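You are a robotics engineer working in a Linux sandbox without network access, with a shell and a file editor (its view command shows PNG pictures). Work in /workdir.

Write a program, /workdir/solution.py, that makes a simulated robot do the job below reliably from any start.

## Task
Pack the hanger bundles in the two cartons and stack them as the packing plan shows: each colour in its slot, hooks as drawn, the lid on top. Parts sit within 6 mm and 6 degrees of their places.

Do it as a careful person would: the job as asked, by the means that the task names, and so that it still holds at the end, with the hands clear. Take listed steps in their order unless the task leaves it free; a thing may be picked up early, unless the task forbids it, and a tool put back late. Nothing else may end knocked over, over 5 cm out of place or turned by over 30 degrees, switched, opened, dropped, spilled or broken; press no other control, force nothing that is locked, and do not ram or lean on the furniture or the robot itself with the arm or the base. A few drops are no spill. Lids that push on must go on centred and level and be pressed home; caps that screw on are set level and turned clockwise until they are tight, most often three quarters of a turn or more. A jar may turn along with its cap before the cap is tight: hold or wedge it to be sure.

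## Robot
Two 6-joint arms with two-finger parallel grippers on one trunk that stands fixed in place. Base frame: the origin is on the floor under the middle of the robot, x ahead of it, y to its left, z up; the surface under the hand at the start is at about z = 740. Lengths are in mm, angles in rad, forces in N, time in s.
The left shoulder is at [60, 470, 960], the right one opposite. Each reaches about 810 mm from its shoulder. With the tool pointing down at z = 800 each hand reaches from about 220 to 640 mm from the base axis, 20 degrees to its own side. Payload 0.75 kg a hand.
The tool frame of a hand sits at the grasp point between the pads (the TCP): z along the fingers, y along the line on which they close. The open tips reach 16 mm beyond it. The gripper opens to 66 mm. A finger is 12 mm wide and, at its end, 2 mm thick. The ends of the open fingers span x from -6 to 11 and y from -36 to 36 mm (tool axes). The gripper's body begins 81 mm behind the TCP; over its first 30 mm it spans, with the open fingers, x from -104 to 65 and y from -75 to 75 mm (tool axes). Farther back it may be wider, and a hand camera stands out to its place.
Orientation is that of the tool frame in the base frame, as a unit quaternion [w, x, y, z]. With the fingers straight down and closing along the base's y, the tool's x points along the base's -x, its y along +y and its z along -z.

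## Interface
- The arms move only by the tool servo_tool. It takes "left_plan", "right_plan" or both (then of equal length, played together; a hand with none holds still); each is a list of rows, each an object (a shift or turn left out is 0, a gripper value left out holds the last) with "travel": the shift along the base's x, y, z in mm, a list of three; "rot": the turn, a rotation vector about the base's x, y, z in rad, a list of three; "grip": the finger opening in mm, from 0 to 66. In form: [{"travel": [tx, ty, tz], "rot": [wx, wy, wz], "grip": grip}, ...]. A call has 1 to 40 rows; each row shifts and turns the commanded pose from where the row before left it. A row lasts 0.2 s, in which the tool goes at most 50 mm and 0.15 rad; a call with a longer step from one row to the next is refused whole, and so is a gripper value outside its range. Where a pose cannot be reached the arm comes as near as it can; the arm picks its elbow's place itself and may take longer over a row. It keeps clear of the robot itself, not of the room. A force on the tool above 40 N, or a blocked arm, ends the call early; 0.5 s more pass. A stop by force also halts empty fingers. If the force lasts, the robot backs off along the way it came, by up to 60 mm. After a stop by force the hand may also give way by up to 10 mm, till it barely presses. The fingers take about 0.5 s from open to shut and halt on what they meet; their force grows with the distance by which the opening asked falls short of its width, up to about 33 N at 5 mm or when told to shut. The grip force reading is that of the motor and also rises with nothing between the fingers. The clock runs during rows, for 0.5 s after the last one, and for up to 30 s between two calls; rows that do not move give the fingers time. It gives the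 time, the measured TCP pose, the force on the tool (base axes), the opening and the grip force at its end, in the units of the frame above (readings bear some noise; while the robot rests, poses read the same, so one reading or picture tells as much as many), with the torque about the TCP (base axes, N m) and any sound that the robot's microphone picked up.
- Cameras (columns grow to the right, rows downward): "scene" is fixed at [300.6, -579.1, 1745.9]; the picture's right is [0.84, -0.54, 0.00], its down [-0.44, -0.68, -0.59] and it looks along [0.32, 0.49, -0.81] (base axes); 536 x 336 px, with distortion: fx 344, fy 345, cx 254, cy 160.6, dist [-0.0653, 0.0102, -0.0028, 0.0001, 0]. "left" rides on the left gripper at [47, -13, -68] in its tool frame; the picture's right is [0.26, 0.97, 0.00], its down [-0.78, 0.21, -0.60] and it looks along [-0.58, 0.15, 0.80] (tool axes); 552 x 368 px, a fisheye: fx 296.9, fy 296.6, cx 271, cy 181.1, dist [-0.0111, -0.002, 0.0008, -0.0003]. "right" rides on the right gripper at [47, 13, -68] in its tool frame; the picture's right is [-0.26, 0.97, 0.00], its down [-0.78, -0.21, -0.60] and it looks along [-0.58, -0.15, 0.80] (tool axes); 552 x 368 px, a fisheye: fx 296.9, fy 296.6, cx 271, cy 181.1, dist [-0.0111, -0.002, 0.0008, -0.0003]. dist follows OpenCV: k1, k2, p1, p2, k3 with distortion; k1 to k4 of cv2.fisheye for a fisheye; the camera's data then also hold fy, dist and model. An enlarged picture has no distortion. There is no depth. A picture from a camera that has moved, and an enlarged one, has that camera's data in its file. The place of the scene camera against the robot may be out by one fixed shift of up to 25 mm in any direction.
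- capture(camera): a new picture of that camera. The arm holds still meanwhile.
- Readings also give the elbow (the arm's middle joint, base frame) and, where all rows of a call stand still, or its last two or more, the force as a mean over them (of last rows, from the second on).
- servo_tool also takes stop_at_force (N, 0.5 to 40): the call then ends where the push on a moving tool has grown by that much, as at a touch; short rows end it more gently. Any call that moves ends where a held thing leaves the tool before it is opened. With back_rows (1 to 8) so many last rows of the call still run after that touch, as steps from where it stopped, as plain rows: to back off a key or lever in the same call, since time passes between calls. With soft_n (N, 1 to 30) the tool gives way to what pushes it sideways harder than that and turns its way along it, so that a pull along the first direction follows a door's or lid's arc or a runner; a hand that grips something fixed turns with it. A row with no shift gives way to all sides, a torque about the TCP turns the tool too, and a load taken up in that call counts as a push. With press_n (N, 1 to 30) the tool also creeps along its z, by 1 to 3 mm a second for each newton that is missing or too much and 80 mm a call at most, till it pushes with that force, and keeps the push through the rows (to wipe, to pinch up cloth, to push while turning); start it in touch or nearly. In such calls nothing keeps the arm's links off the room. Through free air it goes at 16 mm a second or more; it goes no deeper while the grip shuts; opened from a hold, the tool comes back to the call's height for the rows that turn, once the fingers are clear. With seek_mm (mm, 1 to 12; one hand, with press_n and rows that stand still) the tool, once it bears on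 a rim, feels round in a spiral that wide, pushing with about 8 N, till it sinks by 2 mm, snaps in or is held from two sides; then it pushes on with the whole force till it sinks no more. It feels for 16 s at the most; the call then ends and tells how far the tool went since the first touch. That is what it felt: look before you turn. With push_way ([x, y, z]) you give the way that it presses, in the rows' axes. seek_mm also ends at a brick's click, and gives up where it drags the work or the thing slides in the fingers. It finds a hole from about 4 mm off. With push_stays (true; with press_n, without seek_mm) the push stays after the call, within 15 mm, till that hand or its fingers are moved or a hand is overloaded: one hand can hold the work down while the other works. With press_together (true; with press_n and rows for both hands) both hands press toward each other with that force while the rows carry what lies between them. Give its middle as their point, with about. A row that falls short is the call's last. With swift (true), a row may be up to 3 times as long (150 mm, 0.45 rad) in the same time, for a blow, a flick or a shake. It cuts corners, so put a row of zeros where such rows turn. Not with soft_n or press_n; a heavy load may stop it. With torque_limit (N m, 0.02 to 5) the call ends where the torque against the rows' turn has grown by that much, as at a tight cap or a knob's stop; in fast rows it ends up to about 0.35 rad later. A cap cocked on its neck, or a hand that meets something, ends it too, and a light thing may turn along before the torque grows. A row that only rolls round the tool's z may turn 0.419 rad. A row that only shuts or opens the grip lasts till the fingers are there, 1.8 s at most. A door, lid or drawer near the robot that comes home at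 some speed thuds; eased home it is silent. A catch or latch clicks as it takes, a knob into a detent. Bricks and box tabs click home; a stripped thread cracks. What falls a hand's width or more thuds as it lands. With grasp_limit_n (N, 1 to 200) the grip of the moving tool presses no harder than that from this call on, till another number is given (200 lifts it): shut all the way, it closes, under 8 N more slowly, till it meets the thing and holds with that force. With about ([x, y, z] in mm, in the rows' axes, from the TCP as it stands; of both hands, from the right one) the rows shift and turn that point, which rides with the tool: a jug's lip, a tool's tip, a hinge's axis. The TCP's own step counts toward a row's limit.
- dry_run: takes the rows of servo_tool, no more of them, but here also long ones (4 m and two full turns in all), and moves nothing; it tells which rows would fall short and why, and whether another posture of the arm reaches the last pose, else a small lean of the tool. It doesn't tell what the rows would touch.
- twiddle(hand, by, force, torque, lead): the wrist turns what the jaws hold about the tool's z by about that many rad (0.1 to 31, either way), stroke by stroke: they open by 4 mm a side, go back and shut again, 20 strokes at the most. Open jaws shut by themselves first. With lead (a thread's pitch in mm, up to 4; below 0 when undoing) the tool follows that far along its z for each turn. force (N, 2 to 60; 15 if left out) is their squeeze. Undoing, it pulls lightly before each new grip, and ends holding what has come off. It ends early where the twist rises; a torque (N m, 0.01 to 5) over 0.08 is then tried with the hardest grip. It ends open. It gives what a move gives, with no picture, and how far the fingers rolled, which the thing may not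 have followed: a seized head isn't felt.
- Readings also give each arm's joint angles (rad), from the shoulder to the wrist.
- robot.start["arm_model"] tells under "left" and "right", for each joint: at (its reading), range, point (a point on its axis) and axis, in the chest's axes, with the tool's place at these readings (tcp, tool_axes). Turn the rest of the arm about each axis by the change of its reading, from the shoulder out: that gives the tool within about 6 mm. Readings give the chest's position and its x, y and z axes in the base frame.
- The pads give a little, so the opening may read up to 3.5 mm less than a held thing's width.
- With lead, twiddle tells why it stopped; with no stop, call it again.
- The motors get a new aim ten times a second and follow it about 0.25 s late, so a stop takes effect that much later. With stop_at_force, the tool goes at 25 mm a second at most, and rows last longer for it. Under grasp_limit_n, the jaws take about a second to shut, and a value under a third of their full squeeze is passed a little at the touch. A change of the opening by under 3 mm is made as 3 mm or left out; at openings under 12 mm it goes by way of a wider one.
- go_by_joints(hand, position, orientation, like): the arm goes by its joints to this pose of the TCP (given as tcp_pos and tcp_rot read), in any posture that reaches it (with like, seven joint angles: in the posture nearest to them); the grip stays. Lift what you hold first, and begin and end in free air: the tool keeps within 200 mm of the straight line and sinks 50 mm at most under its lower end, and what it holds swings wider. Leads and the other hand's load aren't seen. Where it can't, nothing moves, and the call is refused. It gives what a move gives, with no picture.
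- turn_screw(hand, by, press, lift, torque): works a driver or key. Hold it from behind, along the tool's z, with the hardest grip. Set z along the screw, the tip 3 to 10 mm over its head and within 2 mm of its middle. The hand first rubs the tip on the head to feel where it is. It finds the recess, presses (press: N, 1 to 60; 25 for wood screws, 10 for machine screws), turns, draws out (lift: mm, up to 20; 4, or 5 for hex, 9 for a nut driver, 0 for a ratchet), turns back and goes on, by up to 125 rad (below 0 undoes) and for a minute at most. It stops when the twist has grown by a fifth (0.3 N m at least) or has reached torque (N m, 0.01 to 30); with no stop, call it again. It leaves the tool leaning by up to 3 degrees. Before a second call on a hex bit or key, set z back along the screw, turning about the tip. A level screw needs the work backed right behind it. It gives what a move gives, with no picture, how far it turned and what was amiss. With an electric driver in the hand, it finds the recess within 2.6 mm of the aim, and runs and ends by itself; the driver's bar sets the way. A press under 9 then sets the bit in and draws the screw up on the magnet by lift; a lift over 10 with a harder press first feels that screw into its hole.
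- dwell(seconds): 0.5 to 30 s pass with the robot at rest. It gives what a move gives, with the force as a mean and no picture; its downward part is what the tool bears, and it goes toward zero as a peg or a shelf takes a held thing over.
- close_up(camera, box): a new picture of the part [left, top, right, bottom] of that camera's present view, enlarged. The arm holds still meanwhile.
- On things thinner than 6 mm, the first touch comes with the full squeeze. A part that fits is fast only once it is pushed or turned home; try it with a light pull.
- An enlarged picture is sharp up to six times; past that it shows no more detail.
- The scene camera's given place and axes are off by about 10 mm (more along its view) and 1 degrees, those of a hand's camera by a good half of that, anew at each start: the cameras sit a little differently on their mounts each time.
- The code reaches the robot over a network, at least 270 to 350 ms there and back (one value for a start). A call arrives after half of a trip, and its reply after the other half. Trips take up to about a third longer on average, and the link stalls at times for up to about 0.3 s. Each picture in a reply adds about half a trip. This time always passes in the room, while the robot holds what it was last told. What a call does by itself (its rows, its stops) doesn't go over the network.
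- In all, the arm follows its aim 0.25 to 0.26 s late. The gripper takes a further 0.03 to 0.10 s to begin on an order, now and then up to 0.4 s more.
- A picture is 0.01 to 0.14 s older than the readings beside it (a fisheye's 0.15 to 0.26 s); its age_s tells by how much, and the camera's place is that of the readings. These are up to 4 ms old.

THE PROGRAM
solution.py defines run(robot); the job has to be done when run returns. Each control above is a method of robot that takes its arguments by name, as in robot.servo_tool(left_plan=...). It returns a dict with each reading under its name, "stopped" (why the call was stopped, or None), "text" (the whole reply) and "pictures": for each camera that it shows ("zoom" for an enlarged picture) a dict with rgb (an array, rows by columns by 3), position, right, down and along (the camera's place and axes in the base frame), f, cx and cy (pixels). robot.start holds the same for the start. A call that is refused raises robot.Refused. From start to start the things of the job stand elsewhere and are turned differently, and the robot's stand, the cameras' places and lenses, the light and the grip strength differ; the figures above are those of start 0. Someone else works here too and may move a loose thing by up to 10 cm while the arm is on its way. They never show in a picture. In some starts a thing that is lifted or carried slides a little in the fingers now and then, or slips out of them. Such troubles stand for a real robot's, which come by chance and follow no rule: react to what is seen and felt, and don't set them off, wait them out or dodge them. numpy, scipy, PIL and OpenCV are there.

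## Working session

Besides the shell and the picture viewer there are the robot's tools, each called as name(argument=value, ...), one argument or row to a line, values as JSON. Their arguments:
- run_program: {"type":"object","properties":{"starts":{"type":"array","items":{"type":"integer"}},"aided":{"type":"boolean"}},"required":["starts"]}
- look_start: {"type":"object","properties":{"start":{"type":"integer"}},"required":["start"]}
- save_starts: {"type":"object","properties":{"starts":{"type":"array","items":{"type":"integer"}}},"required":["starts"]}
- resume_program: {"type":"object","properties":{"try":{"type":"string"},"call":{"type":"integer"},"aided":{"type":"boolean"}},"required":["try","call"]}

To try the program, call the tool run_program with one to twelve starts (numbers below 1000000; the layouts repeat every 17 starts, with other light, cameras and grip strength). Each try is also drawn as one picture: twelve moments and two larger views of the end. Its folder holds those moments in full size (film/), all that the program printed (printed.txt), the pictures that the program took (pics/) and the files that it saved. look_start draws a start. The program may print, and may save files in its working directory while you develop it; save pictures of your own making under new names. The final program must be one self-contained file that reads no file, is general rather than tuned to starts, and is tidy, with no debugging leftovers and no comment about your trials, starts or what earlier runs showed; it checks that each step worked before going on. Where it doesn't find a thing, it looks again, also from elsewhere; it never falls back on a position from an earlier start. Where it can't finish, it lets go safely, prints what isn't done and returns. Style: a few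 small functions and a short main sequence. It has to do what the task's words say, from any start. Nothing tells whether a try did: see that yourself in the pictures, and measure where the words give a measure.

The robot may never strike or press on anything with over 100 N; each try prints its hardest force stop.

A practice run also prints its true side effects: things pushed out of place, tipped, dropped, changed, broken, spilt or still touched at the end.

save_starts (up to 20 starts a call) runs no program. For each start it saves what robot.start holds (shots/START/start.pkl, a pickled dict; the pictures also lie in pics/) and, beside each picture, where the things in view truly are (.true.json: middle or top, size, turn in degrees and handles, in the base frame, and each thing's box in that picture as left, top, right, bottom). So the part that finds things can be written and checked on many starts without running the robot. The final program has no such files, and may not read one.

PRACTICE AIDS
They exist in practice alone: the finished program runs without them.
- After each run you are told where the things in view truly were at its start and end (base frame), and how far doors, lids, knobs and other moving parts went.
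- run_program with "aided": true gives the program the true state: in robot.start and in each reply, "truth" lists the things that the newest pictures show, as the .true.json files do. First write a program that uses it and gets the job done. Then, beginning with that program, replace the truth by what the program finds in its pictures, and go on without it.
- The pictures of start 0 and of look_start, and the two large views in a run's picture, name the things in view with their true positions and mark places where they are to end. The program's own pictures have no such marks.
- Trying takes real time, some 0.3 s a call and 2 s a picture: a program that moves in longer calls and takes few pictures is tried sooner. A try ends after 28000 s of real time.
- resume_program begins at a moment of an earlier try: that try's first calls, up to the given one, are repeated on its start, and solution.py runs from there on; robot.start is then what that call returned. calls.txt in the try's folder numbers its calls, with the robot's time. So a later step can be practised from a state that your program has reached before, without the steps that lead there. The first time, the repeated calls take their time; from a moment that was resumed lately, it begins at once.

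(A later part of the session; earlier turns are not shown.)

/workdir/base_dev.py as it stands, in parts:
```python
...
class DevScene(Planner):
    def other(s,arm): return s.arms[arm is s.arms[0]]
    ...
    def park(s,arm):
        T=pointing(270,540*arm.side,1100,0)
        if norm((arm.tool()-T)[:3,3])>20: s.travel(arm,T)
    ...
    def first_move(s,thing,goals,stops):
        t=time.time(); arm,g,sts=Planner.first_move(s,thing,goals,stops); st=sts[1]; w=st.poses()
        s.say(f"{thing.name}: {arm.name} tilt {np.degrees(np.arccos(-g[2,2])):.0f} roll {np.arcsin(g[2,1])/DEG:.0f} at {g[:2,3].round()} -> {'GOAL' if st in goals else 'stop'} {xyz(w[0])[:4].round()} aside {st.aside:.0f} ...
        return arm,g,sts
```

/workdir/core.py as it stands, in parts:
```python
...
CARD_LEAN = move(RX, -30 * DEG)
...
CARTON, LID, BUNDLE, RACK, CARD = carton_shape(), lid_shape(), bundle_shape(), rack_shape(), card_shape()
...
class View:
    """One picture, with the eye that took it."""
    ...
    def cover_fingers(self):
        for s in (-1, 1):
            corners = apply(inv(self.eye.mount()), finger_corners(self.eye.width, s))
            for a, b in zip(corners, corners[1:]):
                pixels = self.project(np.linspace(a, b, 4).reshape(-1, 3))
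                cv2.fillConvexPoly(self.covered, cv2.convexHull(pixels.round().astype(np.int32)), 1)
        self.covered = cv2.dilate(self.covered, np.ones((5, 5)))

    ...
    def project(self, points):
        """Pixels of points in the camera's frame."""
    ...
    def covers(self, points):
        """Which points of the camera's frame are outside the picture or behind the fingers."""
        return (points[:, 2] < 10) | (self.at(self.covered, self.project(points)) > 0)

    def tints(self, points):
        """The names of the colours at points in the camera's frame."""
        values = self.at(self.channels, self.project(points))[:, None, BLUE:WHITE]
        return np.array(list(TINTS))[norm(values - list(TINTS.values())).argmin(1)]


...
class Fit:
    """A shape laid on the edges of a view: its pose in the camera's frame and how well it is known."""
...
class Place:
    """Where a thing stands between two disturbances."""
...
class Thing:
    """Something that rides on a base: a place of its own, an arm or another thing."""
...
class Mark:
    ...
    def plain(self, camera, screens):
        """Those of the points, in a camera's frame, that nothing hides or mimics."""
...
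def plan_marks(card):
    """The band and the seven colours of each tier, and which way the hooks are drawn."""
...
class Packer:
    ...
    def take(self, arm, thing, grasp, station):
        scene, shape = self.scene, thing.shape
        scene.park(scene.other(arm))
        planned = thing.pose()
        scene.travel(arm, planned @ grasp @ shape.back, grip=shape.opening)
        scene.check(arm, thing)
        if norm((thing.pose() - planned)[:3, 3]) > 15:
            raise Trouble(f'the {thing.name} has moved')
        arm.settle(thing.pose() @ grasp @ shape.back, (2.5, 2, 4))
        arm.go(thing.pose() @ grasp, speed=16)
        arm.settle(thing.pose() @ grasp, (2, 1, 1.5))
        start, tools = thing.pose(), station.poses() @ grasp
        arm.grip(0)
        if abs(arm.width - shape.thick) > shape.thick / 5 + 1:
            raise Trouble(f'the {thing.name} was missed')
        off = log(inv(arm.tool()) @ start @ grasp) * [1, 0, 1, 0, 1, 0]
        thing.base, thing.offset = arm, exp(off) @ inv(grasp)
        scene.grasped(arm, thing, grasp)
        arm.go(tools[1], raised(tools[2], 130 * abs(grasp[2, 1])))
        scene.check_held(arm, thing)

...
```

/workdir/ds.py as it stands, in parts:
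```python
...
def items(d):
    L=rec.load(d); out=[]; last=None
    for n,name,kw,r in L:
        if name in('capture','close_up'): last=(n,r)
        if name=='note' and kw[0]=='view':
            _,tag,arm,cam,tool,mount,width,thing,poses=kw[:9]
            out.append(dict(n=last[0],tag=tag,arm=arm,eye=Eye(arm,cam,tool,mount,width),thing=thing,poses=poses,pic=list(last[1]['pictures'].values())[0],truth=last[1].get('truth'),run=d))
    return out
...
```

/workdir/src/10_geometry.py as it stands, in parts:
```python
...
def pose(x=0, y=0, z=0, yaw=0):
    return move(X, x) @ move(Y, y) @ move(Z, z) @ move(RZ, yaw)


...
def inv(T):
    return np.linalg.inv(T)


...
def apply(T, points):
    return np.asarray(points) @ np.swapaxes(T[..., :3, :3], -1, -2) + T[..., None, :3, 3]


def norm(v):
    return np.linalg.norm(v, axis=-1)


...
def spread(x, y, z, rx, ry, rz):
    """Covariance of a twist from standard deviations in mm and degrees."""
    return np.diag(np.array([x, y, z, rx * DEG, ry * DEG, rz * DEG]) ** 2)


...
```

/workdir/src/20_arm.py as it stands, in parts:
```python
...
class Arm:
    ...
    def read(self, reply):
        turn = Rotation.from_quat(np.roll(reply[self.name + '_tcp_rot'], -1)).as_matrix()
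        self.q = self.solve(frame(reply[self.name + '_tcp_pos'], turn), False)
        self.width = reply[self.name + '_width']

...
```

```bash
cd /workdir && grep -H -o -E "'hooks': [^]]*]" runs/015_*/log.txt; grep -H -E "try|lose" runs/015_start1[789]/log.txt; head -20 runs/015_start19/log.txt; ls runs/015_start20/pics | head -8; cat montage.py dbg.py ds.py
```

```text
runs/015_start17/log.txt:'hooks': (0, [169, 94]
runs/015_start18/log.txt:'hooks': (0, [83, 32]
runs/015_start19/log.txt:'hooks': (0, [68, 22]
runs/015_start20/log.txt:'hooks': (0, [124, 67]
runs/015_start17/log.txt:  3    7     try carton [ 801.3 -297.1  740.    54.1]  +cart 0.98/404
runs/015_start17/log.txt:  3    7     try carton [599.4  63.9 740.  152.9]  +cart 0.88/363
runs/015_start17/log.txt:  3    7     try lid [460. 415. 740.  80.]  -lid 0.45/108
runs/015_start17/log.txt:  3    7     try lid [385. 435. 740.  75.]  -lid 0.49/119
runs/015_start17/log.txt:  3    7     try lid [705. 385. 740.  90.]  -lid 0.97/122
runs/015_start17/log.txt:  3    7     try packing plan [ 310. -380.  740.  -90.]  -pack 0.19/49
runs/015_start17/log.txt:  3    7     try packing plan [ 285. -440.  740.   -5.]  -pack 0.07/9
runs/015_start17/log.txt:  3    7     try packing plan [320. 265. 740. -90.]  -pack 0.24/83
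runs/015_start17/log.txt:  3    7     try rack [458.7 399.1 740.   79.4]  +rack 0.63/616
runs/015_start17/log.txt:  4    7     try lid [707.1 382.4 740.   89.4]  +lid 0.98/175
runs/015_start17/log.txt:  4    7     try packing plan [847.  397.1 740.  -86.5]  +pack 1.00/331
runs/015_start17/log.txt:  6   18     try rack [ 460.  -230.   740.    93.4]  +rack 0.48/610
runs/015_start18/log.txt:  3    7     try carton [ 668.  -342.4  740.    65.1]  +cart 0.98/333
runs/015_start18/log.txt:  3    7     try carton [400. -25. 740.   0.]  -cart 1.00/104
runs/015_start18/log.txt:  3    7     try carton [370. -25. 740.   0.]  -cart 0.78/75
runs/015_start18/log.txt:  3    7     try carton [385. 155. 740.   5.]  -cart 0.15/18
runs/015_start18/log.txt:  3    7     try lid [645.8 254.1 740.   84.2]  +lid 0.90/156
runs/015_start18/log.txt:  3    7     try packing plan [838.7 260.1 740.  -91. ]  +pack 0.94/137
runs/015_start18/log.txt:  4    7     try carton [410. -50. 740.   0.]  -cart 0.99/106
runs/015_start18/log.txt:  4    7     try carton [770. 445. 740.  85.]  -cart 0.26/102
runs/015_start18/log.txt:  4    7     try carton [465. 335. 740.  10.]  -cart 0.14/49
runs/015_start18/log.txt:  4    7     try rack [391.3 235.  740.   84.3]  +rack 0.58/463
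runs/015_start18/log.txt:  6   19     try carton [401.3 -51.3 739.9   0.4]  +cart 0.97/166
runs/015_start18/log.txt: 30   85     try rack [ 369.3 -352.1  740.    87.7]  +rack 0.54/553
runs/015_start19/log.txt:  3    7     try carton [ 744.6 -277.6  740.   154.3]  +cart 0.97/401
runs/015_start19/log.txt:  3    7     try carton [453.4  24.2 740.  168.6]  +cart 0.97/401
runs/015_start19/log.txt:  3    7     try lid [581.  390.7 740.   89.6]  +lid 1.00/242
runs/015_start19/log.txt:  3    7     try packing plan [ 325. -170.  740.  -95.]  -pack 0.20/72
runs/015_start19/log.txt:  3    7     try packing plan [555. 210. 740. -15.]  -pack 0.23/81
runs/015_start19/log.txt:  3    7     try packing plan [400. 235. 740. -10.]  -pack 0.16/58
runs/015_start19/log.txt:  3    7     try rack [ 375.1 -292.1  740.    90.1]  +rack 0.79/668
runs/015_start19/log.txt:  3    7     try rack [332.  402.8 740.   98.8]  +rack 0.71/802
runs/015_start19/log.txt:  4    7     try packing plan [725.9 429.  740.  -82.8]  +pack 1.00/367
runs/015_start19/log.txt:  8   20 !!! lose carton
runs/015_start19/log.txt: 10   24     try carton [880. 370. 740. 105.]  -cart 0.24/29
runs/015_start19/log.txt: 10   24     try carton [545. 245. 740.  80.]  -cart 0.25/73
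runs/015_start19/log.txt: 10   24     try carton [ 930.  420.  740. -170.]  -cart 0.31/28
runs/015_start19/log.txt: 12   31     try carton [ 765. -275.  740.  155.]  -cart 0.72/264
runs/015_start19/log.txt: 12   31     try carton [ 905.  375.  740. -175.]  -cart 0.25/26
runs/015_start19/log.txt: 12   31     try carton [ 810. -545.  740.  110.]  -cart 0.15/60
runs/015_start19/log.txt: 20   52     try carton [ 995. -650.  740.  110.]  -cart 0.20/81
runs/015_start19/log.txt: 20   52     try carton [1015. -215.  740.  130.]  -cart 0.18/63
runs/015_start19/log.txt: 20   52     try carton [ 970. -165.  740.  130.]  -cart 0.18/64
runs/015_start19/log.txt: 24   64     try carton [895. 375. 740. 105.]  -cart 0.34/20
runs/015_start19/log.txt: 24   64     try carton [ 880.  590.  740. -155.]  -cart 0.42/60
runs/015_start19/log.txt: 24   64     try carton [970. 580. 740. 115.]  -cart 0.00/0
runs/015_start19/log.txt: 26   69     try carton [1005. -395.  740. -135.]  -cart 0.27/110
runs/015_start19/log.txt: 26   69     try carton [850.  90. 740. 135.]  -cart 0.22/63
runs/015_start19/log.txt: 26   69     try carton [ 930. -315.  740. -135.]  -cart 0.19/78
runs/015_start19/log.txt: 32   85     try carton [ 255. -650.  740.   95.]  -cart 0.54/113
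runs/015_start19/log.txt: 32   85     try carton [ 860. -230.  740.  135.]  -cart 0.28/88
runs/015_start19/log.txt: 32   85     try carton [ 250. -605.  740.   95.]  -cart 0.53/105
runs/015_start19/log.txt: 35   93     try carton [ 345. -135.  740.  170.]  -cart 0.27/75
runs/015_start19/log.txt: 37   99     try carton [ 749.  -279.1  740.   154.2]  +cart 0.96/363
  3    7    scene
  3    7     try carton [ 744.6 -277.6  740.   154.3]  +cart 0.97/401
  3    7     try carton [453.4  24.2 740.  168.6]  +cart 0.97/401
  3    7     try lid [581.  390.7 740.   89.6]  +lid 1.00/242
  3    7     try packing plan [ 325. -170.  740.  -95.]  -pack 0.20/72
  3    7     try packing plan [555. 210. 740. -15.]  -pack 0.23/81
  3    7     try packing plan [400. 235. 740. -10.]  -pack 0.16/58
  3    7     try rack [ 375.1 -292.1  740.    90.1]  +rack 0.79/668
  3    7     try rack [332.  402.8 740.   98.8]  +rack 0.71/802
  4    7    scene +cart 0.97/400 +cart 0.98/403 +lid 1.00/242 +rack 0.80/518 +rack 0.70/793
  4    7     try packing plan [725.9 429.  740.  -82.8]  +pack 1.00/367
  6   16    left -cart 0.64/127 +cart 0.97/364 +lid 1.00/79 +rack 0.47/403 +pack 0.84/94
  8   20    left -cart 0.60/208 +cart 0.89/135 +lid 1.00/232 +rack 0.51/341 +pack 0.86/250
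  8   20 !!! lose carton
 10   24    left +cart 0.98/120 +lid 1.00/200 +rack 0.53/126 +pack 0.89/227
 10   24     try carton [880. 370. 740. 105.]  -cart 0.24/29
 10   24     try carton [545. 245. 740.  80.]  -cart 0.25/73
 10   24     try carton [ 930.  420.  740. -170.]  -cart 0.31/28
 12   31    left +cart 0.98/59 +lid 1.00/168 +rack 0.51/178 +pack 0.82/204
 12   31     try carton [ 765. -275.  740.  155.]  -cart 0.72/264
000_left.json
000_left.png
000_right.json
000_right.png
000_scene.json
000_scene.png
004_zoom.json
004_zoom.png
import sys,cv2,numpy as np
def montage(files,cols,out,scale=1.0,labels=None):
    ims=[cv2.imread(f) if isinstance(f,str) else f for f in files]
    h=max(i.shape[0] for i in ims); w=max(i.shape[1] for i in ims)
    rows=(len(ims)+cols-1)//cols
    M=np.zeros((rows*h,cols*w,3),np.uint8)
    for k,i in enumerate(ims):
        i=i.copy()
        if labels: cv2.putText(i,str(labels[k]),(3,14),cv2.FONT_HERSHEY_SIMPLEX,0.5,(0,255,0),1)
        M[k//cols*h:k//cols*h+i.shape[0],k%cols*w:k%cols*w+i.shape[1]]=i
    if scale!=1: M=cv2.resize(M,None,fx=scale,fy=scale,interpolation=cv2.INTER_CUBIC if scale>1 else cv2.INTER_AREA)
    cv2.imwrite(out,M)
if __name__=='__main__':
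    montage(sys.argv[4:],int(sys.argv[2]),sys.argv[1],float(sys.argv[3]),labels=[f.split('/')[-1] for f in sys.argv[4:]])
from core import *
import pickle,time,os,sys
from montage import montage
np.set_printoptions(precision=2,suppress=True,linewidth=190)
def tw(v): return np.r_[v[:3],v[3:]/DEG]
def draw(view,fits,k=1,mask=False):
    im=cv2.resize(view.picture['rgb'][...,::-1],None,fx=k,fy=k,interpolation=cv2.INTER_CUBIC)
    if mask:
        cs,_=cv2.findContours(cv2.resize(view.covered,None,fx=k,fy=k),cv2.RETR_LIST,cv2.CHAIN_APPROX_SIMPLE); cv2.drawContours(im,cs,-1,(255,0,255),1)
    for f in fits:
        if len(f.edges)==0: continue
        u,n,_=trace(view,f.edges,f.pose); d=nearest_steps(view,f.edges,u,n,2)
        for p,e in zip(u,d): cv2.circle(im,tuple(np.round((p+.5)*k-.5).astype(int)),1,(0,255,0) if abs(e)<.9 else (0,0,255),-1)
    return im
def tpose(t): return pose(t['centre'][0],t['centre'][1],t['centre'][2]-t['size'][2]/2,t['yaw']*DEG)
def xyz(T): return np.r_[T[:3,3],Rotation.from_matrix(T[:3,:3]).as_euler('ZYX',degrees=True)]
import rec
def calibrated(d,verbose=False):
    """aided recording -> survey, list of (n, view, truth)"""
    L=rec.load(d)
    class R: start=L[0][3]
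    arms={h:Arm(R,h) for h in ('left','right')}; cam=SceneCamera(R.start['pictures']['scene']); S=Survey(list(arms.values())+[cam]); last=R.start; B={}; out=[]
    for n,name,kw,r in L:
        if name=='servo_tool': last=r
        if name not in ('capture','close_up'): continue
        h=kw['camera']; a=arms.get(h,cam)
        if h in arms: a.read(last)
        v=View(rec.pic(list(r['pictures'].values())[0]),a); v.width=getattr(a,'width',0); v.n=n; v.truth=r['truth']; out.append(v)
        if h in arms:
            if a.width>40 and name=='capture': sight_fingers(S,v); S.solve()
            v.cover_fingers()
        now=[]
        for t in r['truth']:
            if 'carton' in t['name'] and t['tilt']==0 and t['foot_top_z'][0] in (740,884,870):
                k=(t['name'],*t['centre'],t['yaw']); B.setdefault(k,(Place(tpose(t),spread(.4,.4,.2,.02,.02,.3)),LID if 'lid' in t['name'] else CARTON)); now.append(B[k])
        for pl,sh in now:
            Z,cov=S.expect(v,pl); f=Fit(v,sh,Z,cov,[(inv(v.pose())@p2.pose(),s2.boxes) for p2,s2 in now if p2 is not pl])
            if f.share>.6 and f.count>50: S.add(f,pl); S.solve()
    return S,out
def rectify(v,T,us,vs,ax=(0,2),level=0,gain=1):
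    P=np.full((len(vs),len(us),3),float(level)); P[...,ax[0]]=us[None]; P[...,ax[1]]=vs[:,None]
    u=v.project(apply(inv(v.pose())@T,P)).astype(np.float32); im=cv2.remap(v.picture['rgb'][...,::-1],u,None,cv2.INTER_CUBIC); im=np.clip(im*float(gain),0,255).astype(np.uint8)
    for g in range(-200,201,20):
        for arr,vert in ((us,1),(vs,0)):
            i=int(np.argmin(abs(arr-g)))
            if abs(arr[i]-g)<.3:
                sl=(slice(None,None,3),i) if vert else (i,slice(None,None,3)); im[sl]=(0,255,0) if g else (0,0,255)
                cv2.putText(im,str(g),(i+2,10) if vert else (0,i-2),0,.4,(0,255,255))
    return im
"""views of an aided recording, with the believed poses at that time"""
from dbg import *
class Eye:
    def __init__(s,name,cam,tool,mount,width): s.name,s.cam,s._tool,s._mount,s.width,s.q=name,cam,tool,mount,width,np.zeros(6)
    def camera(s,q): return s.cam,None
    def mount(s): return s._mount
    def tool(s): return s._tool
def items(d):
    L=rec.load(d); out=[]; last=None
    for n,name,kw,r in L:
        if name in('capture','close_up'): last=(n,r)
        if name=='note' and kw[0]=='view':
            _,tag,arm,cam,tool,mount,width,thing,poses=kw[:9]
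            out.append(dict(n=last[0],tag=tag,arm=arm,eye=Eye(arm,cam,tool,mount,width),thing=thing,poses=poses,pic=list(last[1]['pictures'].values())[0],truth=last[1].get('truth'),run=d))
    return out
def view(it):
    v=View(rec.pic(it['pic']),it['eye']); v.cover_fingers(); return v
```

```bash
cd /workdir && python3 montage.py v/a.png 2 1 runs/015_start20/pics/004_zoom.png runs/015_start20/pics/005_zoom.png runs/015_start18/pics/004_zoom.png runs/015_start18/pics/005_zoom.png; ls runs/015_start20/pics | head -14; python3 -c "
import cv2;print(cv2.imread('v/a.png').shape)"
```

```text
000_left.json
000_left.png
000_right.json
000_right.png
000_scene.json
000_scene.png
004_zoom.json
004_zoom.png
005_zoom.json
005_zoom.png
008_left.json
008_left.png
010_left.json
010_left.png
(664, 1072, 3)
```

View /workdir/v/a.png

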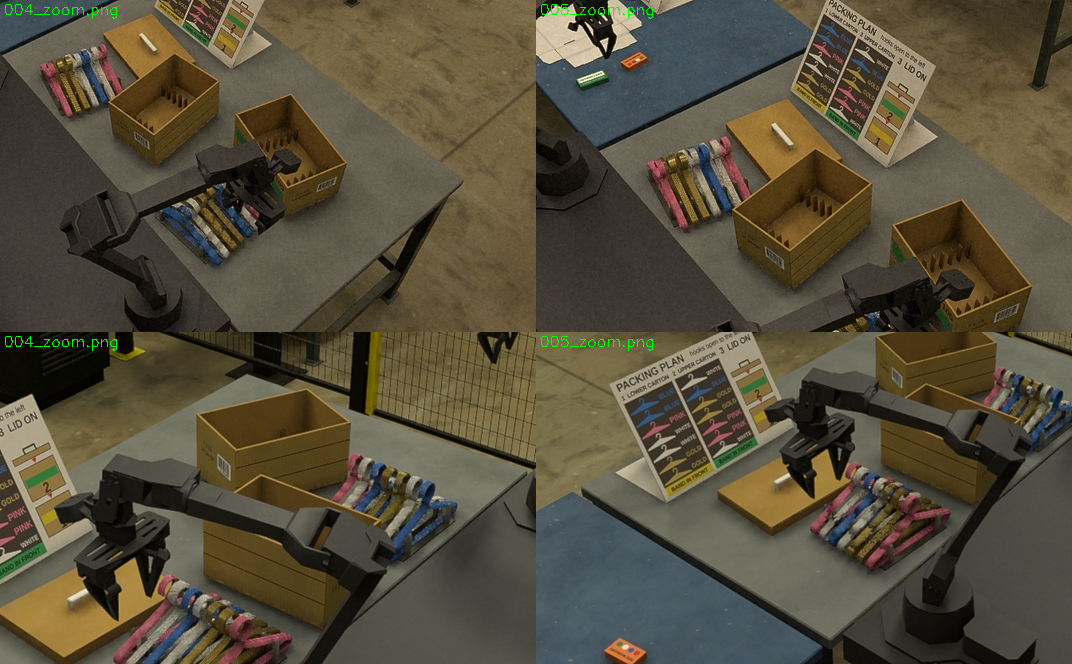

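```bash
cd /workdir && export OMP_NUM_THREADS=1; cat > t35.py <<'E'
from ds import *
out=[]
for s in (17,18,19,20):
    for it in items(f'runs/015_start{s}'):
        P=dict(it['poses'])
        if 'packing plan' not in P: continue
        v=View(rec.pic(it['pic']),it['eye'])
        if it['arm']!='scene': v.cover_fingers()
        T=inv(v.pose())@P['packing plan']
        f=Fit(v,CARD,T,spread(1,1,1,.2,.2,.3))
        if f.share<.65 or f.count<25: continue
        card=Thing('c',CARD,Place(v.pose()@f.pose,np.eye(6))); c=Counter()
        for m in plan_marks(card):
            if m.question=='hooks':
                p=m.plain(v.pose(),np.zeros((0,4,4))); p=p[~v.covers(p)]
                c.update(m.meanings[t] for t in v.tints(p) if t in m.meanings)
        a=apply(f.pose,apply(CARD_LEAN,[(-80,0,130),(-79,0,130),(-80,0,131)])); u=v.project(a)
        if sum(c.values()): out.append((1/norm(u[1]-u[0]),1/norm(u[2]-u[0]),s,it['arm'],c[0],c[np.pi]))
for o in sorted(out): print('%.2f %.2f'%o[:2],*o[2:],end=' | ')
E
python3 t35.py
```

```text
Table axis aligned 1300x800, front edge x=200/250/300. Card foot 420 wide (A3?), >=20 behind lid, overlaps y-range of cartons in 7/13 -> detect it as a Shape.
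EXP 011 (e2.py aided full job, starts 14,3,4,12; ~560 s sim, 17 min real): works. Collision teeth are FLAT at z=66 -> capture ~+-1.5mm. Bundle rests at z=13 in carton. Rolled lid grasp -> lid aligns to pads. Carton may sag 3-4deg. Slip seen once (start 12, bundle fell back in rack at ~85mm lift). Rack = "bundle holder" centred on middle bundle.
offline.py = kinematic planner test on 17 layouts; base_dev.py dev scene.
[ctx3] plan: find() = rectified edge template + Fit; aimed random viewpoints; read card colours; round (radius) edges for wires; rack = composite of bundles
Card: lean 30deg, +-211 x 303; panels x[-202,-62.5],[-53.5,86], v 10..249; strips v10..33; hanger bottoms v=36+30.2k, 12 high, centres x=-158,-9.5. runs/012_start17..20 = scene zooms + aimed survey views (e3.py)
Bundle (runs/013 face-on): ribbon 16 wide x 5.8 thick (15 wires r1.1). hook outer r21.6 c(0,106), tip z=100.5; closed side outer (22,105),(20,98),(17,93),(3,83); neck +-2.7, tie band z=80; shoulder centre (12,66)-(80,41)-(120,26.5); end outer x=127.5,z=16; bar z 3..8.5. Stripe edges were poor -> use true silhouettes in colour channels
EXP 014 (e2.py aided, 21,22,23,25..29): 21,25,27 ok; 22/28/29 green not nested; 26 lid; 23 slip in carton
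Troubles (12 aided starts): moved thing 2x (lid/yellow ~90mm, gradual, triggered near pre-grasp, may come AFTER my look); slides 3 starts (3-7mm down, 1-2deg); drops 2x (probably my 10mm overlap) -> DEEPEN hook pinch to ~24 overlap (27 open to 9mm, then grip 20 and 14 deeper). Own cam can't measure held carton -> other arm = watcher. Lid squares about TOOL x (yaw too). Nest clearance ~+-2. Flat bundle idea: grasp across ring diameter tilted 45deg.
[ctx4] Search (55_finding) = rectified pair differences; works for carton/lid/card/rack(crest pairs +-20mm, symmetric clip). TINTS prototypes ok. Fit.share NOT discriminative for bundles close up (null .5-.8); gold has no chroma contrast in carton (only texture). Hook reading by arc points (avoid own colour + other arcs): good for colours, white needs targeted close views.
1.22 1.16 20 left 10 0 | 1.27 1.20 17 left 18 0 | 1.27 1.27 18 left 13 0 | 1.28 1.29 19 left 7 0 | 1.31 1.21 20 left 20 0 | 1.38 1.37 17 left 14 2 | 1.39 1.34 17 left 14 2 | 1.42 1.55 17 left 12 11 | 1.45 1.02 19 left 4 0 | 1.45 1.39 19 left 2 0 | 1.49 1.52 19 left 10 0 | 1.53 1.53 17 left 14 7 | 1.58 1.54 17 left 14 4 | 1.64 1.63 20 left 14 0 | 1.64 1.75 17 left 4 0 | 1.65 1.77 18 left 12 0 | 1.69 1.82 17 left 14 10 | 1.73 1.62 19 left 6 0 | 1.79 1.91 17 left 14 11 | 1.81 1.96 17 left 4 4 | 1.82 1.83 19 left 5 4 | 1.82 1.84 17 left 14 11 | 1.84 2.07 17 left 6 5 | 1.87 1.96 19 left 12 2 | 1.87 2.01 19 left 5 1 | 1.96 2.03 18 left 0 1 | 1.97 2.03 19 left 5 1 | 2.01 2.10 20 left 7 1 | 2.03 1.99 18 left 5 0 | 2.11 2.03 18 left 5 0 | 2.13 2.38 20 left 5 3 | 2.15 2.17 20 left 14 6 | 2.16 2.37 18 left 6 2 | 2.43 2.48 18 left 13 5 | 2.71 2.40 18 scene 14 13 | 3.49 2.86 20 scene 13 14 | 3.58 2.56 19 right 2 2 | 4.41 3.05 20 right 2 3 | 4.42 2.98 17 right 4 4 | 4.48 3.05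 17 right 8 9 | 4.70 3.07 18 right 4 3 | 4.88 3.09 20 right 7 4 | 5.07 3.02 20 right 8 6 | 5.14 3.07 18 right 1 2 | 5.26 3.09 18 right 4 3 | 5.30 3.07 18 right 6 4 | 7.94 3.37 20 right 3 4 | 8.02 3.55 20 right 6 9 | 9.04 3.16 19 right 0 2 | 
```

```bash
cd /workdir && cat e2.py; cat offline.py; cat lay.py
```

```text
exec(open('/workdir/base_dev.py').read())
from rec import Recorder
import traceback
class Aided(DevScene):
    def __init__(s,robot):
        s.r=Recorder(robot); Planner.__init__(s,[Arm(s.r,h) for h in ('left','right')]); s.cam=SceneCamera(robot.start['pictures']['scene']); s.S=Survey(s.arms+[s.cam]); s.f=open('log.txt','w')
        s.build(s.r.capture(camera='scene')['truth']); s.marks=[s.yellow,s.green,s.lid]; s.clock=0
        for a in s.arms: s.park(a)
        s.r.capture(camera='scene')
        for a in s.arms:
            for r,ang,z,head,tilt,roll in ((300,0,1080,0,0,0),(330,30,1050,50,10,15),(380,50,1040,-10,-10,-10),(380,10,1050,70,0,-20),(420,40,1030,40,20,0),(330,20,1060,-40,-5,10)):
                g=-a.side; s.travel(a,pointing(60+r*np.cos(ang*DEG),g*(-470+r*np.sin(ang*DEG)),z,g*head,tilt,g*roll),rest=1); s.look(a,'survey')
            s.park(a)
    def say(s,t,minor=0): print(f"{s.r.n:3d} {s.r.last.get('clock',0):4.0f}",t,file=s.f,flush=True)
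    def true(s,thing):
        c=apply(thing.pose(),[(0,0,{BUNDLE:63.5,CARTON:76,LID:25}[thing.shape])])[0]
        L=[t for t in s.r.last['truth'] if thing.name.split()[0] in t['name']]
        if not L: return None,'unlisted'
        t=min(L,key=lambda t:norm(np.array(t['centre'])-c)); e=thing.pose()[:3,:3].T@(np.array(t['centre'])-c)
        return t,f"true-believed {e} yaw {wrap(t['yaw']*DEG-yaw_of(thing.pose()))/DEG:.1f} tilt {t['tilt']} (bel {np.degrees(np.arccos(min(1,thing.pose()[2,2]))):.1f}) z {t['foot_top_z']}"
    def look(s,a,tag,thing=None):
        v=View(s.r.capture(camera=a.name)['pictures'][a.name],a)
        if a.width>25 and not any(t.base is a for t in s.things): sight_fingers(s.S,v); s.S.solve()
        v.cover_fingers(); o=''; s.v=v
        for m in s.marks:
            if not isinstance(m.base,Place) or 0: continue
            t,e=s.true(m)
            if t and (norm(np.array(t['centre'][:2])-m.pose()[:2,3])>4 or abs(wrap(t['yaw']*DEG-yaw_of(m.pose())))>2*DEG): s.say(f'!!! {m.name} elsewhere {e}'); s.pin(m,t)
            Z,cov=s.S.expect(v,m.base); f=Fit(v,m.shape,Z,cov,np.vstack([inv(v.pose())@t.pose()@t.shape.boxes for t in s.things if t is not m and t.shape is not CARD]))
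            if f.share>.6 and f.count>50: s.S.add(f,m.base); s.S.solve()
            if f.count: o+=f' {m.name[0]}:{f.share:.2f}/{f.count}'
        s.r.note('view',tag,a.name,v.pose(),a.tool(),a.mount(),a.width,thing and thing.name,{t.name+(str(s.racks.index(t)) if t in s.racks else ''):t.pose() for t in s.things}); return o
    def pin(s,m,t): m.base,m.offset=Place(tpose(t),spread(.7,.7,.4,.05,.05,.4)),np.eye(4)
    def zoom(s,P,size):
        c=s.r.start['pictures']['scene']; v=View(c,s.cam); u=v.project(apply(inv(v.pose()),[P]))[0]; w=size*c['f']/norm(np.array(P)-c['position'])/2
        s.r.close_up(camera='scene',box=[float(x) for x in (max(0,u[0]-w),max(0,u[1]-w*.62),min(535,u[0]+w),min(335,u[1]+w*.62))])
    def check(s,a,thing):
        o=s.look(a,'before',thing); t,e=s.true(thing); s.say(f'  before {e}{o}')
        if t and thing.shape is BUNDLE and 3<norm(np.array(t['centre'][:2])-thing.pose()[:2,3])<110 and not(thing.name.startswith('white R')): s.say('!!! bundle elsewhere'); thing.rest_on(thing.base,tpose(t))
    def grasped(s,a,thing,grasp):
        e=log(grasp@thing.offset); s.say(f"  shut width {a.width} force {s.r.last[a.name+'_grasp_force']} grasp error {e[:3]} {e[3:]/DEG}")
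        s.look(a,'shut',thing)
    def check_held(s,a,thing,base=None):
        o=s.look(a,'held' if base is None else 'over',thing); t,e=s.true(thing); s.say(f"  {'held' if base is None else 'over'} w {a.width} {e}{o}")
        if a.width<thing.shape.thick-3: raise Trouble('lost')
        if thing.shape is not BUNDLE and t:
            Z=inv(a.mount())@thing.offset; A=adjoint(inv(thing.offset)); v=s.v
            f=Fit(v,thing.shape,Z,A@spread(2,1,2,5 if thing.shape is LID else 2.5,2.5,1.5)@A.T); s.say(f'    in hand {f.share:.2f}/{f.count} {log(inv(Z)@f.pose)/[1,1,1,DEG,DEG,DEG]}')
            if f.share>.6 and f.count>20: thing.offset=a.mount()@f.pose; s.say('    now '+s.true(thing)[1])
        if 0:
            T=thing.pose(); c=apply(T,[(0,0,t['size'][2]/2 if 0 else {CARTON:76,LID:25}[thing.shape])])[0]; T[:3,3]+=np.array(t['centre'])-c; thing.rest_on(a,T)
        if base is not None and thing.pose()[2,3]>base.pose()[2,3]+150 and (thing.shape is not BUNDLE or s.r.n%2): s.zoom(thing.pose()[:3,3]+[0,0,20],420); s.r.note('zoom',thing.name,thing.pose(),base.pose())
    def entered(s,a,thing,T):
        e=log(inv(T@thing.offset)@thing.pose()); s.say(f"  down {e[:3]} {e[3:]/DEG} force {s.r.last[a.name+'_force']} {s.true(thing)[1]}")
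    def check_put(s,a,thing,st):
        if thing.shape is not BUNDLE:
            t,e=s.true(thing); s.say('  put '+e)
            if t: s.pin(thing,t)
        o=s.look(a,'after',thing); s.say(f'  after {s.true(thing)[1]}{o}')
    def recover(s,a,thing,e):
        s.say(f'!!! RECOVER {e} width {a.width}')
        if thing.base is a and abs(a.width-thing.shape.thick)<2.5 and 'left the tool' not in str(e): raise e
        s.look(a,'lost',thing); a.grip(thing.shape.opening); s.r.dwell(seconds=1.5)
        t=s.true(thing)[0]; a.go(raised(a.tool(),40)); s.look(a,'lost',thing); s.r.capture(camera='scene')
        T=thing.pose(); L=[t for t in s.r.last['truth'] if thing.name.split()[0] in t['name'] and all(norm(np.array(t['centre'][:2])-o.pose()[:2,3])>8 for o in s.things if o is not thing and o.shape is thing.shape)]
        s.say(f'!!! believed {xyz(T)} lies {[(t["centre"],t["yaw"],t["tilt"],t["foot_top_z"]) for t in L]}')
        if not L: raise e
        t=L[0]; s.zoom(t['centre'],450)
        if t['tilt']>8: raise e
        if thing.shape is BUNDLE: thing.rest_on(min(s.racks,key=lambda r:norm(r.pose()[:2,3]-t['centre'][:2])),tpose(t))
        else: s.pin(thing,t)
def run(robot):
    s=Aided(robot)
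    try: do_job(s); print('done')
    except Trouble as e: s.say(f'TROUBLE {e}'); print('TROUBLE',e)
    s.r.capture(camera='scene')
from core import *
exec(open('base_dev.py').read())
import pickle
from lay import layout
class FakeArm(Arm):
    rows=0; calls=0
    def follow(s,path,speed=42,grip=None,rest=0): FakeArm.rows+=len(s.paced(np.vstack([s.q,path]),speed)); FakeArm.calls+=1; s.q=np.array(path[-1])
    def grip(s,w): FakeArm.calls+=2; s.width=s.thick
class Off(DevScene):
    def say(s,t,minor=0):
        if not minor or V: print('   ',t)
    def check(s,a,t,*k): a.thick=t.shape.thick
    grasped=check_held=entered=check_put=check
    def recover(s,a,t,e): raise e
V='-v' in sys.argv
for k in [int(a) for a in sys.argv[1:] if a!='-v'] or range(17):
    class R: start=pickle.load(open(f'shots/{k}/start.pkl','rb'))
    s=Off([FakeArm(R,h) for h in('left','right')]); s.build(layout(k)); t=time.time(); FakeArm.rows=FakeArm.calls=0; print(k)
    try: do_job(s); print(f'  ok {time.time()-t:.0f}s rows {FakeArm.rows} calls {FakeArm.calls}')
    except Trouble as e: print('  FAILED',e)
import json,glob,numpy as np
def layout(s):
    T={}
    for f in sorted(glob.glob(f'/workdir/shots/{s}/**/*.true.json',recursive=True)):
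        d=json.load(open(f))
        for t in (d if isinstance(d,list) else d.get('things',d)):
            T[(t['name'],tuple(np.round(t.get('centre',t.get('middle')))))]=t
    return list(T.values())
if __name__=='__main__':
    print(open(sorted(glob.glob('/workdir/shots/0/**/*.true.json',recursive=True))[0]).read()[:700])
    for s in range(17):
        L=layout(s); o=f'{s:2d} '
        for n in ('yellow','green','lid'):
            t=[t for t in L if n in t['name']]
            o+=f"{n[0]}:"+(f"({t[0]['centre'][0]:4.0f},{t[0]['centre'][1]:5.0f},{t[0]['yaw']:5.0f}) " if t else '?')
        for sg in (1,-1):
            b=sorted([t for t in L if 'bundle' in t['name'] and t['centre'][1]*sg>0],key=lambda t:t['centre'][0])
            o+=f" | {'L' if sg>0 else 'R'} ({b[0]['centre'][0]:.0f},{b[0]['centre'][1]:.0f})-({b[-1]['centre'][0]:.0f},{b[-1]['centre'][1]:.0f}) y{b[0]['yaw']:.0f}"
        print(o)
```

```bash
cd /workdir && export OMP_NUM_THREADS=1 && python3 lay.py | tail -17; sed -i 's/s.say(f"{thing.name}: {arm.name} tilt/s.say(f"{thing.name}: {arm.name} tilt/' base_dev.py; python3 - <<'E'
import re
s=open('/workdir/base_dev.py').read()
s=s.replace("scene.park(scene.other(arm))","")
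open('/workdir/base_dev.py','w').write(s)
E
(timeout 500 python3 offline.py 0 1 2 3 4 5 6 7 8 > o1.txt 2>&1 &) ; timeout 500 python3 offline.py 9 10 11 12 13 14 15 16 > o2.txt 2>&1; sleep 20; cat o1.txt o2.txt | cut -c1-110 | sed 's/  */ /g' | grep -v -E "^ (white|blue|pink|gold)"
```

```text
 0 y:( 590,   69,  -27) g:( 795, -288,   55) l:( 690,  390,  -90)  | L (358,423)-(530,392) y-100 | R (370,-247)-(543,-234) y-86
 1 y:( 410,  -49,    1) g:( 675, -346,   66) l:( 646,  253,  -95)  | L (306,238)-(479,223) y-95 | R (294,-349)-(468,-352) y-91
 2 y:( 460,   22,  168) g:( 752, -280,  154) l:( 589,  387,  -91)  | L (253,388)-(426,414) y-82 | R (293,-293)-(467,-294) y-90
 3 y:( 456,   11, -171) g:( 616, -340, -103) l:( 604,  307,  -96)  | L (261,337)-(432,306) y-100 | R (262,-326)-(436,-310) y-85
 4 y:( 584,  103,   -2) g:( 753, -178,  -77) l:( 703,  407,  -82)  | L (359,374)-(533,361) y-94 | R (373,-258)-(545,-238) y-83
 5 y:( 484,  -94,  -21) g:( 687, -405,  172) l:( 586,  222,  -87)  | L (269,203)-(443,205) y-89 | R (311,-381)-(485,-379) y-89
 6 y:( 537,  116,  -14) g:( 755, -236,  -59) l:( 705,  433,  -91)  | L (370,422)-(543,400) y-97 | R (351,-189)-(524,-208) y-96
 7 y:( 660, -105,   11) g:( 688, -475, -145) l:( 597,  217,  -91)  | L (262,148)-(434,177) y-80 | R (258,-269)-(431,-286) y-96
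 8 y:( 412,  -53,  -73) g:( 756, -164,  -84) l:( 599,  335,  -79)  | L (249,308)-(422,288) y-96 | R (305,-380)-(477,-404) y-98
 9 y:( 572,  -22, -165) g:( 705, -400,  -81) l:( 694,  310,  -91)  | L (361,281)-(534,264) y-96 | R (364,-296)-(538,-303) y-92
10 y:( 601,  156, -177) g:( 650, -288, -113) l:( 574,  460,  -89)  | L (259,418)-(433,416) y-91 | R (281,-169)-(453,-193) y-98
11 y:( 497,   29,  169) g:( 777, -282,  -97) l:( 632,  383,  -90)  | L (312,350)-(486,359) y-87 | R (289,-347)-(463,-345) y-89
12 y:( 566,  101,   80) g:( 668, -238,  -60) l:( 606,  447,  -84)  | L (270,397)-(443,416) y-84 | R (288,-225)-(461,-250) y-98
13 y:( 583,  -12, -174) g:( 780, -329,   30) l:( 641,  287,  -90)  | L (324,301)-(498,295) y-92 | R (353,-341)-(526,-323) y-84
14 y:( 517,   49,   -5) g:( 706, -291,  129) l:( 648,  386,  -88)  | L (317,414)-(489,394) y-97 | R (312,-295)-(486,-308) y-94
15 y:( 424,  -28,  -36) g:( 626, -378,  -92) l:( 597,  305,  -91)  | L (264,285)-(435,315) y-80 | R (249,-337)-(423,-336) y-90
16 y:( 517,   75,    5) g:( 775, -243,  -88) l:( 640,  412,  -88)  | L (295,471)-(468,465) y-92 | R (333,-242)-(507,-237) y-88
0
 yellow: left tilt 0 roll 0 at [-136. 3.] -> GOAL [397. 56. 740. -90.] aside 0 up 20,20 (0.5s)
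 green: right tilt 32 roll 0 at [-136. 31.] -> stop [ 706. -286. 740. 96.] aside 0 up 20,20 (0.4s)
 green: right tilt 45 roll 0 at [136. 29.] -> stop [ 807. -282. 740. 154.] aside 0 up 20,20 (0.5s)
 green: right tilt 45 roll 0 at [76. 90.] -> GOAL [397. 56. 884. -90.] aside 0 up 20,28 (0.6s)
 lid: left tilt 39 roll 15 at [3. 0.] -> GOAL [ 397. 56. 1014. -90.] aside 0 up 20,42 (0.4s)
 ok 15s rows 1367 calls 228
1
 yellow: right tilt 0 roll 0 at [ 3. -90.] -> GOAL [352. -62. 740. -89.] aside 0 up 20,20 (2.6s)
 green: right tilt 18 roll 0 at [ 8. 90.] -> stop [ 641. -366. 740. 94.] aside 0 up 20,20 (0.4s)
 green: right tilt 32 roll 0 at [-11. 90.] -> GOAL [352. -62. 884. -89.] aside 0 up 20,28 (1.0s)
 lid: left tilt 48 roll 7 at [2. 0.] -> GOAL [ 352. -62. 1014. -89.] aside 0 up 20,42 (0.9s)
 ok 20s rows 1493 calls 240
2
 yellow: left tilt 0 roll 0 at [136. -3.] -> GOAL [302. 43. 740. 90.] aside 0 up 20,20 (0.4s)
 green: right tilt 32 roll 0 at [136. -11.] -> stop [ 577. 23. 740. -178.] aside 0 up 20,20 (0.4s)
 green: left tilt 18 roll 0 at [136. 8.] -> GOAL [302. 43. 884. 90.] aside 0 up 20,28 (0.7s)
 lid: left tilt 20 roll 0 at [3. 0.] -> GOAL [ 302. 43. 1014. -90.] aside 0 up 20,42 (0.8s)
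 ok 12s rows 1530 calls 217
3
 yellow: left tilt 18 roll 0 at [ -8. -90.] -> GOAL [306. 6. 740. 90.] aside 0 up 20,20 (0.6s)
 green: right tilt 32 roll 0 at [ 11. -90.] -> GOAL [306. 6. 884. 90.] aside 0 up 20,28 (0.6s)
 lid: left tilt 20 roll 0 at [3. 0.] -> GOAL [ 306. 6. 1014. -90.] aside 0 up 20,42 (0.8s)
 ok 15s rows 1489 calls 206
4
 yellow: left tilt 0 roll 0 at [-136. 3.] -> GOAL [402. 54. 740. -90.] aside 0 up 20,20 (0.4s)
 green: right tilt 45 roll 0 at [136. -29.] -> GOAL [402. 54. 884. -90.] aside 0 up 20,28 (0.4s)
 lid: left tilt 39 roll 15 at [3. 0.] -> GOAL [ 402. 54. 1014. -90.] aside 0 up 20,42 (0.6s)
 ok 11s rows 1270 calls 206
5
 yellow: right tilt 0 roll 0 at [ -3. -90.] -> GOAL [328. -86. 740. -88.] aside 0 up 20,20 (0.7s)
 green: right tilt 0 roll 0 at [136. -3.] -> GOAL [328. -86. 884. -88.] aside 0 up 20,28 (0.5s)
 lid: left tilt 47 roll 0 at [2. 0.] -> GOAL [ 328. -86. 1014. -88.] aside 0 up 20,42 (0.8s)
 ok 15s rows 1427 calls 229
6
 yellow: left tilt 0 roll 0 at [-136. 3.] -> GOAL [402. 98. 740. -96.] aside 0 up 20,20 (0.8s)
 green: right tilt 32 roll 0 at [-136. -31.] -> stop [ 725. -243. 740. -64.] aside 0 up 20,20 (0.3s)
 green: right tilt 45 roll 0 at [136. -29.] -> GOAL [402. 98. 884. -96.] aside 0 up 20,28 (0.5s)
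 lid: left tilt 27 roll 17 at [3. 0.] -> GOAL [ 402. 98. 1014. -96.] aside 0 up 20,42 (0.7s)
 ok 12s rows 1312 calls 217
7
 yellow: right tilt 32 roll 0 at [-136. 11.] -> stop [ 593. -183. 740. -77.] aside 0 up 20,20 (0.4s)
 yellow: right tilt 18 roll 0 at [136. 8.] -> GOAL [ 630. -228. 740. -171.] aside 0 up 20,72 (0.3s)
 green: right tilt 0 roll 0 at [136. 3.] -> GOAL [ 630. -228. 884. -171.] aside 0 up 20,28 (0.3s)
 FAILED no way to move the pink L6
8
 yellow: right tilt 18 roll 0 at [ 8. -90.] -> GOAL [301. -3. 740. 90.] aside 0 up 20,20 (0.9s)
 green: right tilt 45 roll 0 at [136. -29.] -> stop [ 646. -189. 740. -61.] aside 0 up 20,20 (0.4s)
 green: right tilt 32 roll 0 at [ 11. -90.] -> GOAL [301. -3. 884. 90.] aside 0 up 20,28 (0.9s)
 lid: left tilt 20 roll 0 at [3. 0.] -> GOAL [ 301. -3. 1014. -90.] aside 0 up 20,42 (0.7s)
 ok 13s rows 1550 calls 216
9
 yellow: right tilt 18 roll 0 at [136. -8.] -> GOAL [401. -14. 740. -90.] aside 0 up 20,88 (0.4s)
 green: right tilt 18 roll 0 at [ -8. -90.] -> GOAL [401. -14. 884. -90.] aside 0 up 20,28 (0.5s)
 lid: left tilt 50 roll 12 at [2. 0.] -> GOAL [ 401. -14. 1014. -90.] aside 0 up 20,42 (0.6s)
 ok 16s rows 1387 calls 229
10
 yellow: left tilt 18 roll 0 at [136. 8.] -> GOAL [333. 115. 740. -96.] aside 0 up 20,20 (0.8s)
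 green: right tilt 32 roll 0 at [136. 11.] -> GOAL [333. 115. 884. -96.] aside 0 up 20,28 (0.5s)
 lid: left tilt 20 roll 0 at [3. 0.] -> GOAL [ 333. 115. 1014. -96.] aside 0 up 72,42 (0.8s)
 ok 15s rows 1280 calls 206
11
 yellow: left tilt 0 roll 0 at [136. -3.] -> GOAL [348. 39. 740. 90.] aside 0 up 20,20 (0.4s)
 green: right tilt 45 roll 0 at [136. -29.] -> stop [ 682. -236. 740. -55.] aside 0 up 20,20 (0.4s)
 green: right tilt 32 roll 0 at [-78. -90.] -> GOAL [348. 39. 884. 90.] aside 0 up 20,28 (0.7s)
 lid: left tilt 20 roll 0 at [3. 0.] -> GOAL [ 348. 39. 1014. -90.] aside 0 up 20,42 (0.7s)
 ok 15s rows 1542 calls 217
12
 yellow: left tilt 0 roll 0 at [ 3. 90.] -> GOAL [323. 63. 740. -90.] aside 0 up 20,20 (0.7s)
 green: right tilt 32 roll 0 at [136. -31.] -> GOAL [323. 63. 884. -90.] aside 0 up 20,28 (0.5s)
 lid: left tilt 20 roll 0 at [3. 0.] -> GOAL [ 323. 63. 1014. -90.] aside 0 up 20,42 (0.9s)
 ok 14s rows 1273 calls 206
13
 yellow: right tilt 18 roll 0 at [136. -8.] -> GOAL [380. 5. 740. -90.] aside 0 up 20,20 (0.5s)
 green: right tilt 32 roll 0 at [-136. -11.] -> stop [ 685. -265. 740. 97.] aside 0 up 20,20 (0.4s)
 green: right tilt 32 roll 0 at [136. 31.] -> stop [ 732. -286. 740. 180.] aside 0 up 20,20 (0.4s)
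 green: right tilt 0 roll 0 at [136. 3.] -> GOAL [380. 5. 884. -90.] aside 0 up 20,28 (0.6s)
 lid: left tilt 36 roll 8 at [3. 0.] -> GOAL [ 380. 5. 1014. -90.] aside 0 up 20,42 (0.9s)
 ok 13s rows 1372 calls 227
14
 yellow: left tilt 0 roll 0 at [-136. 3.] -> GOAL [365. 29. 740. -90.] aside 0 up 20,20 (0.4s)
 green: right tilt 32 roll 0 at [78. 90.] -> GOAL [365. 29. 884. -90.] aside 0 up 20,28 (0.5s)
 lid: left tilt 36 roll 8 at [3. 0.] -> GOAL [ 365. 29. 1014. -90.] aside 0 up 20,42 (0.3s)
 ok 9s rows 1272 calls 206
15
 yellow: right tilt 18 roll 0 at [-136. 8.] -> GOAL [304. -2. 740. 90.] aside 0 up 20,20 (0.7s)
 green: right tilt 32 roll 0 at [ 11. -90.] -> GOAL [304. -2. 884. 90.] aside 0 up 20,28 (0.6s)
 lid: left tilt 20 roll 0 at [3. 0.] -> GOAL [ 304. -2. 1014. -90.] aside 0 up 20,42 (0.9s)
 ok 18s rows 1503 calls 205
16
 yellow: left tilt 0 roll 0 at [-136. -3.] -> GOAL [353. 56. 740. -90.] aside 0 up 20,20 (0.6s)
 green: right tilt 45 roll 0 at [136. -29.] -> GOAL [353. 56. 884. -90.] aside 0 up 20,28 (0.5s)
 lid: left tilt 22 roll 9 at [3. 0.] -> GOAL [ 353. 56. 1014. -90.] aside 0 up 20,42 (0.9s)
 ok 11s rows 1272 calls 206
```

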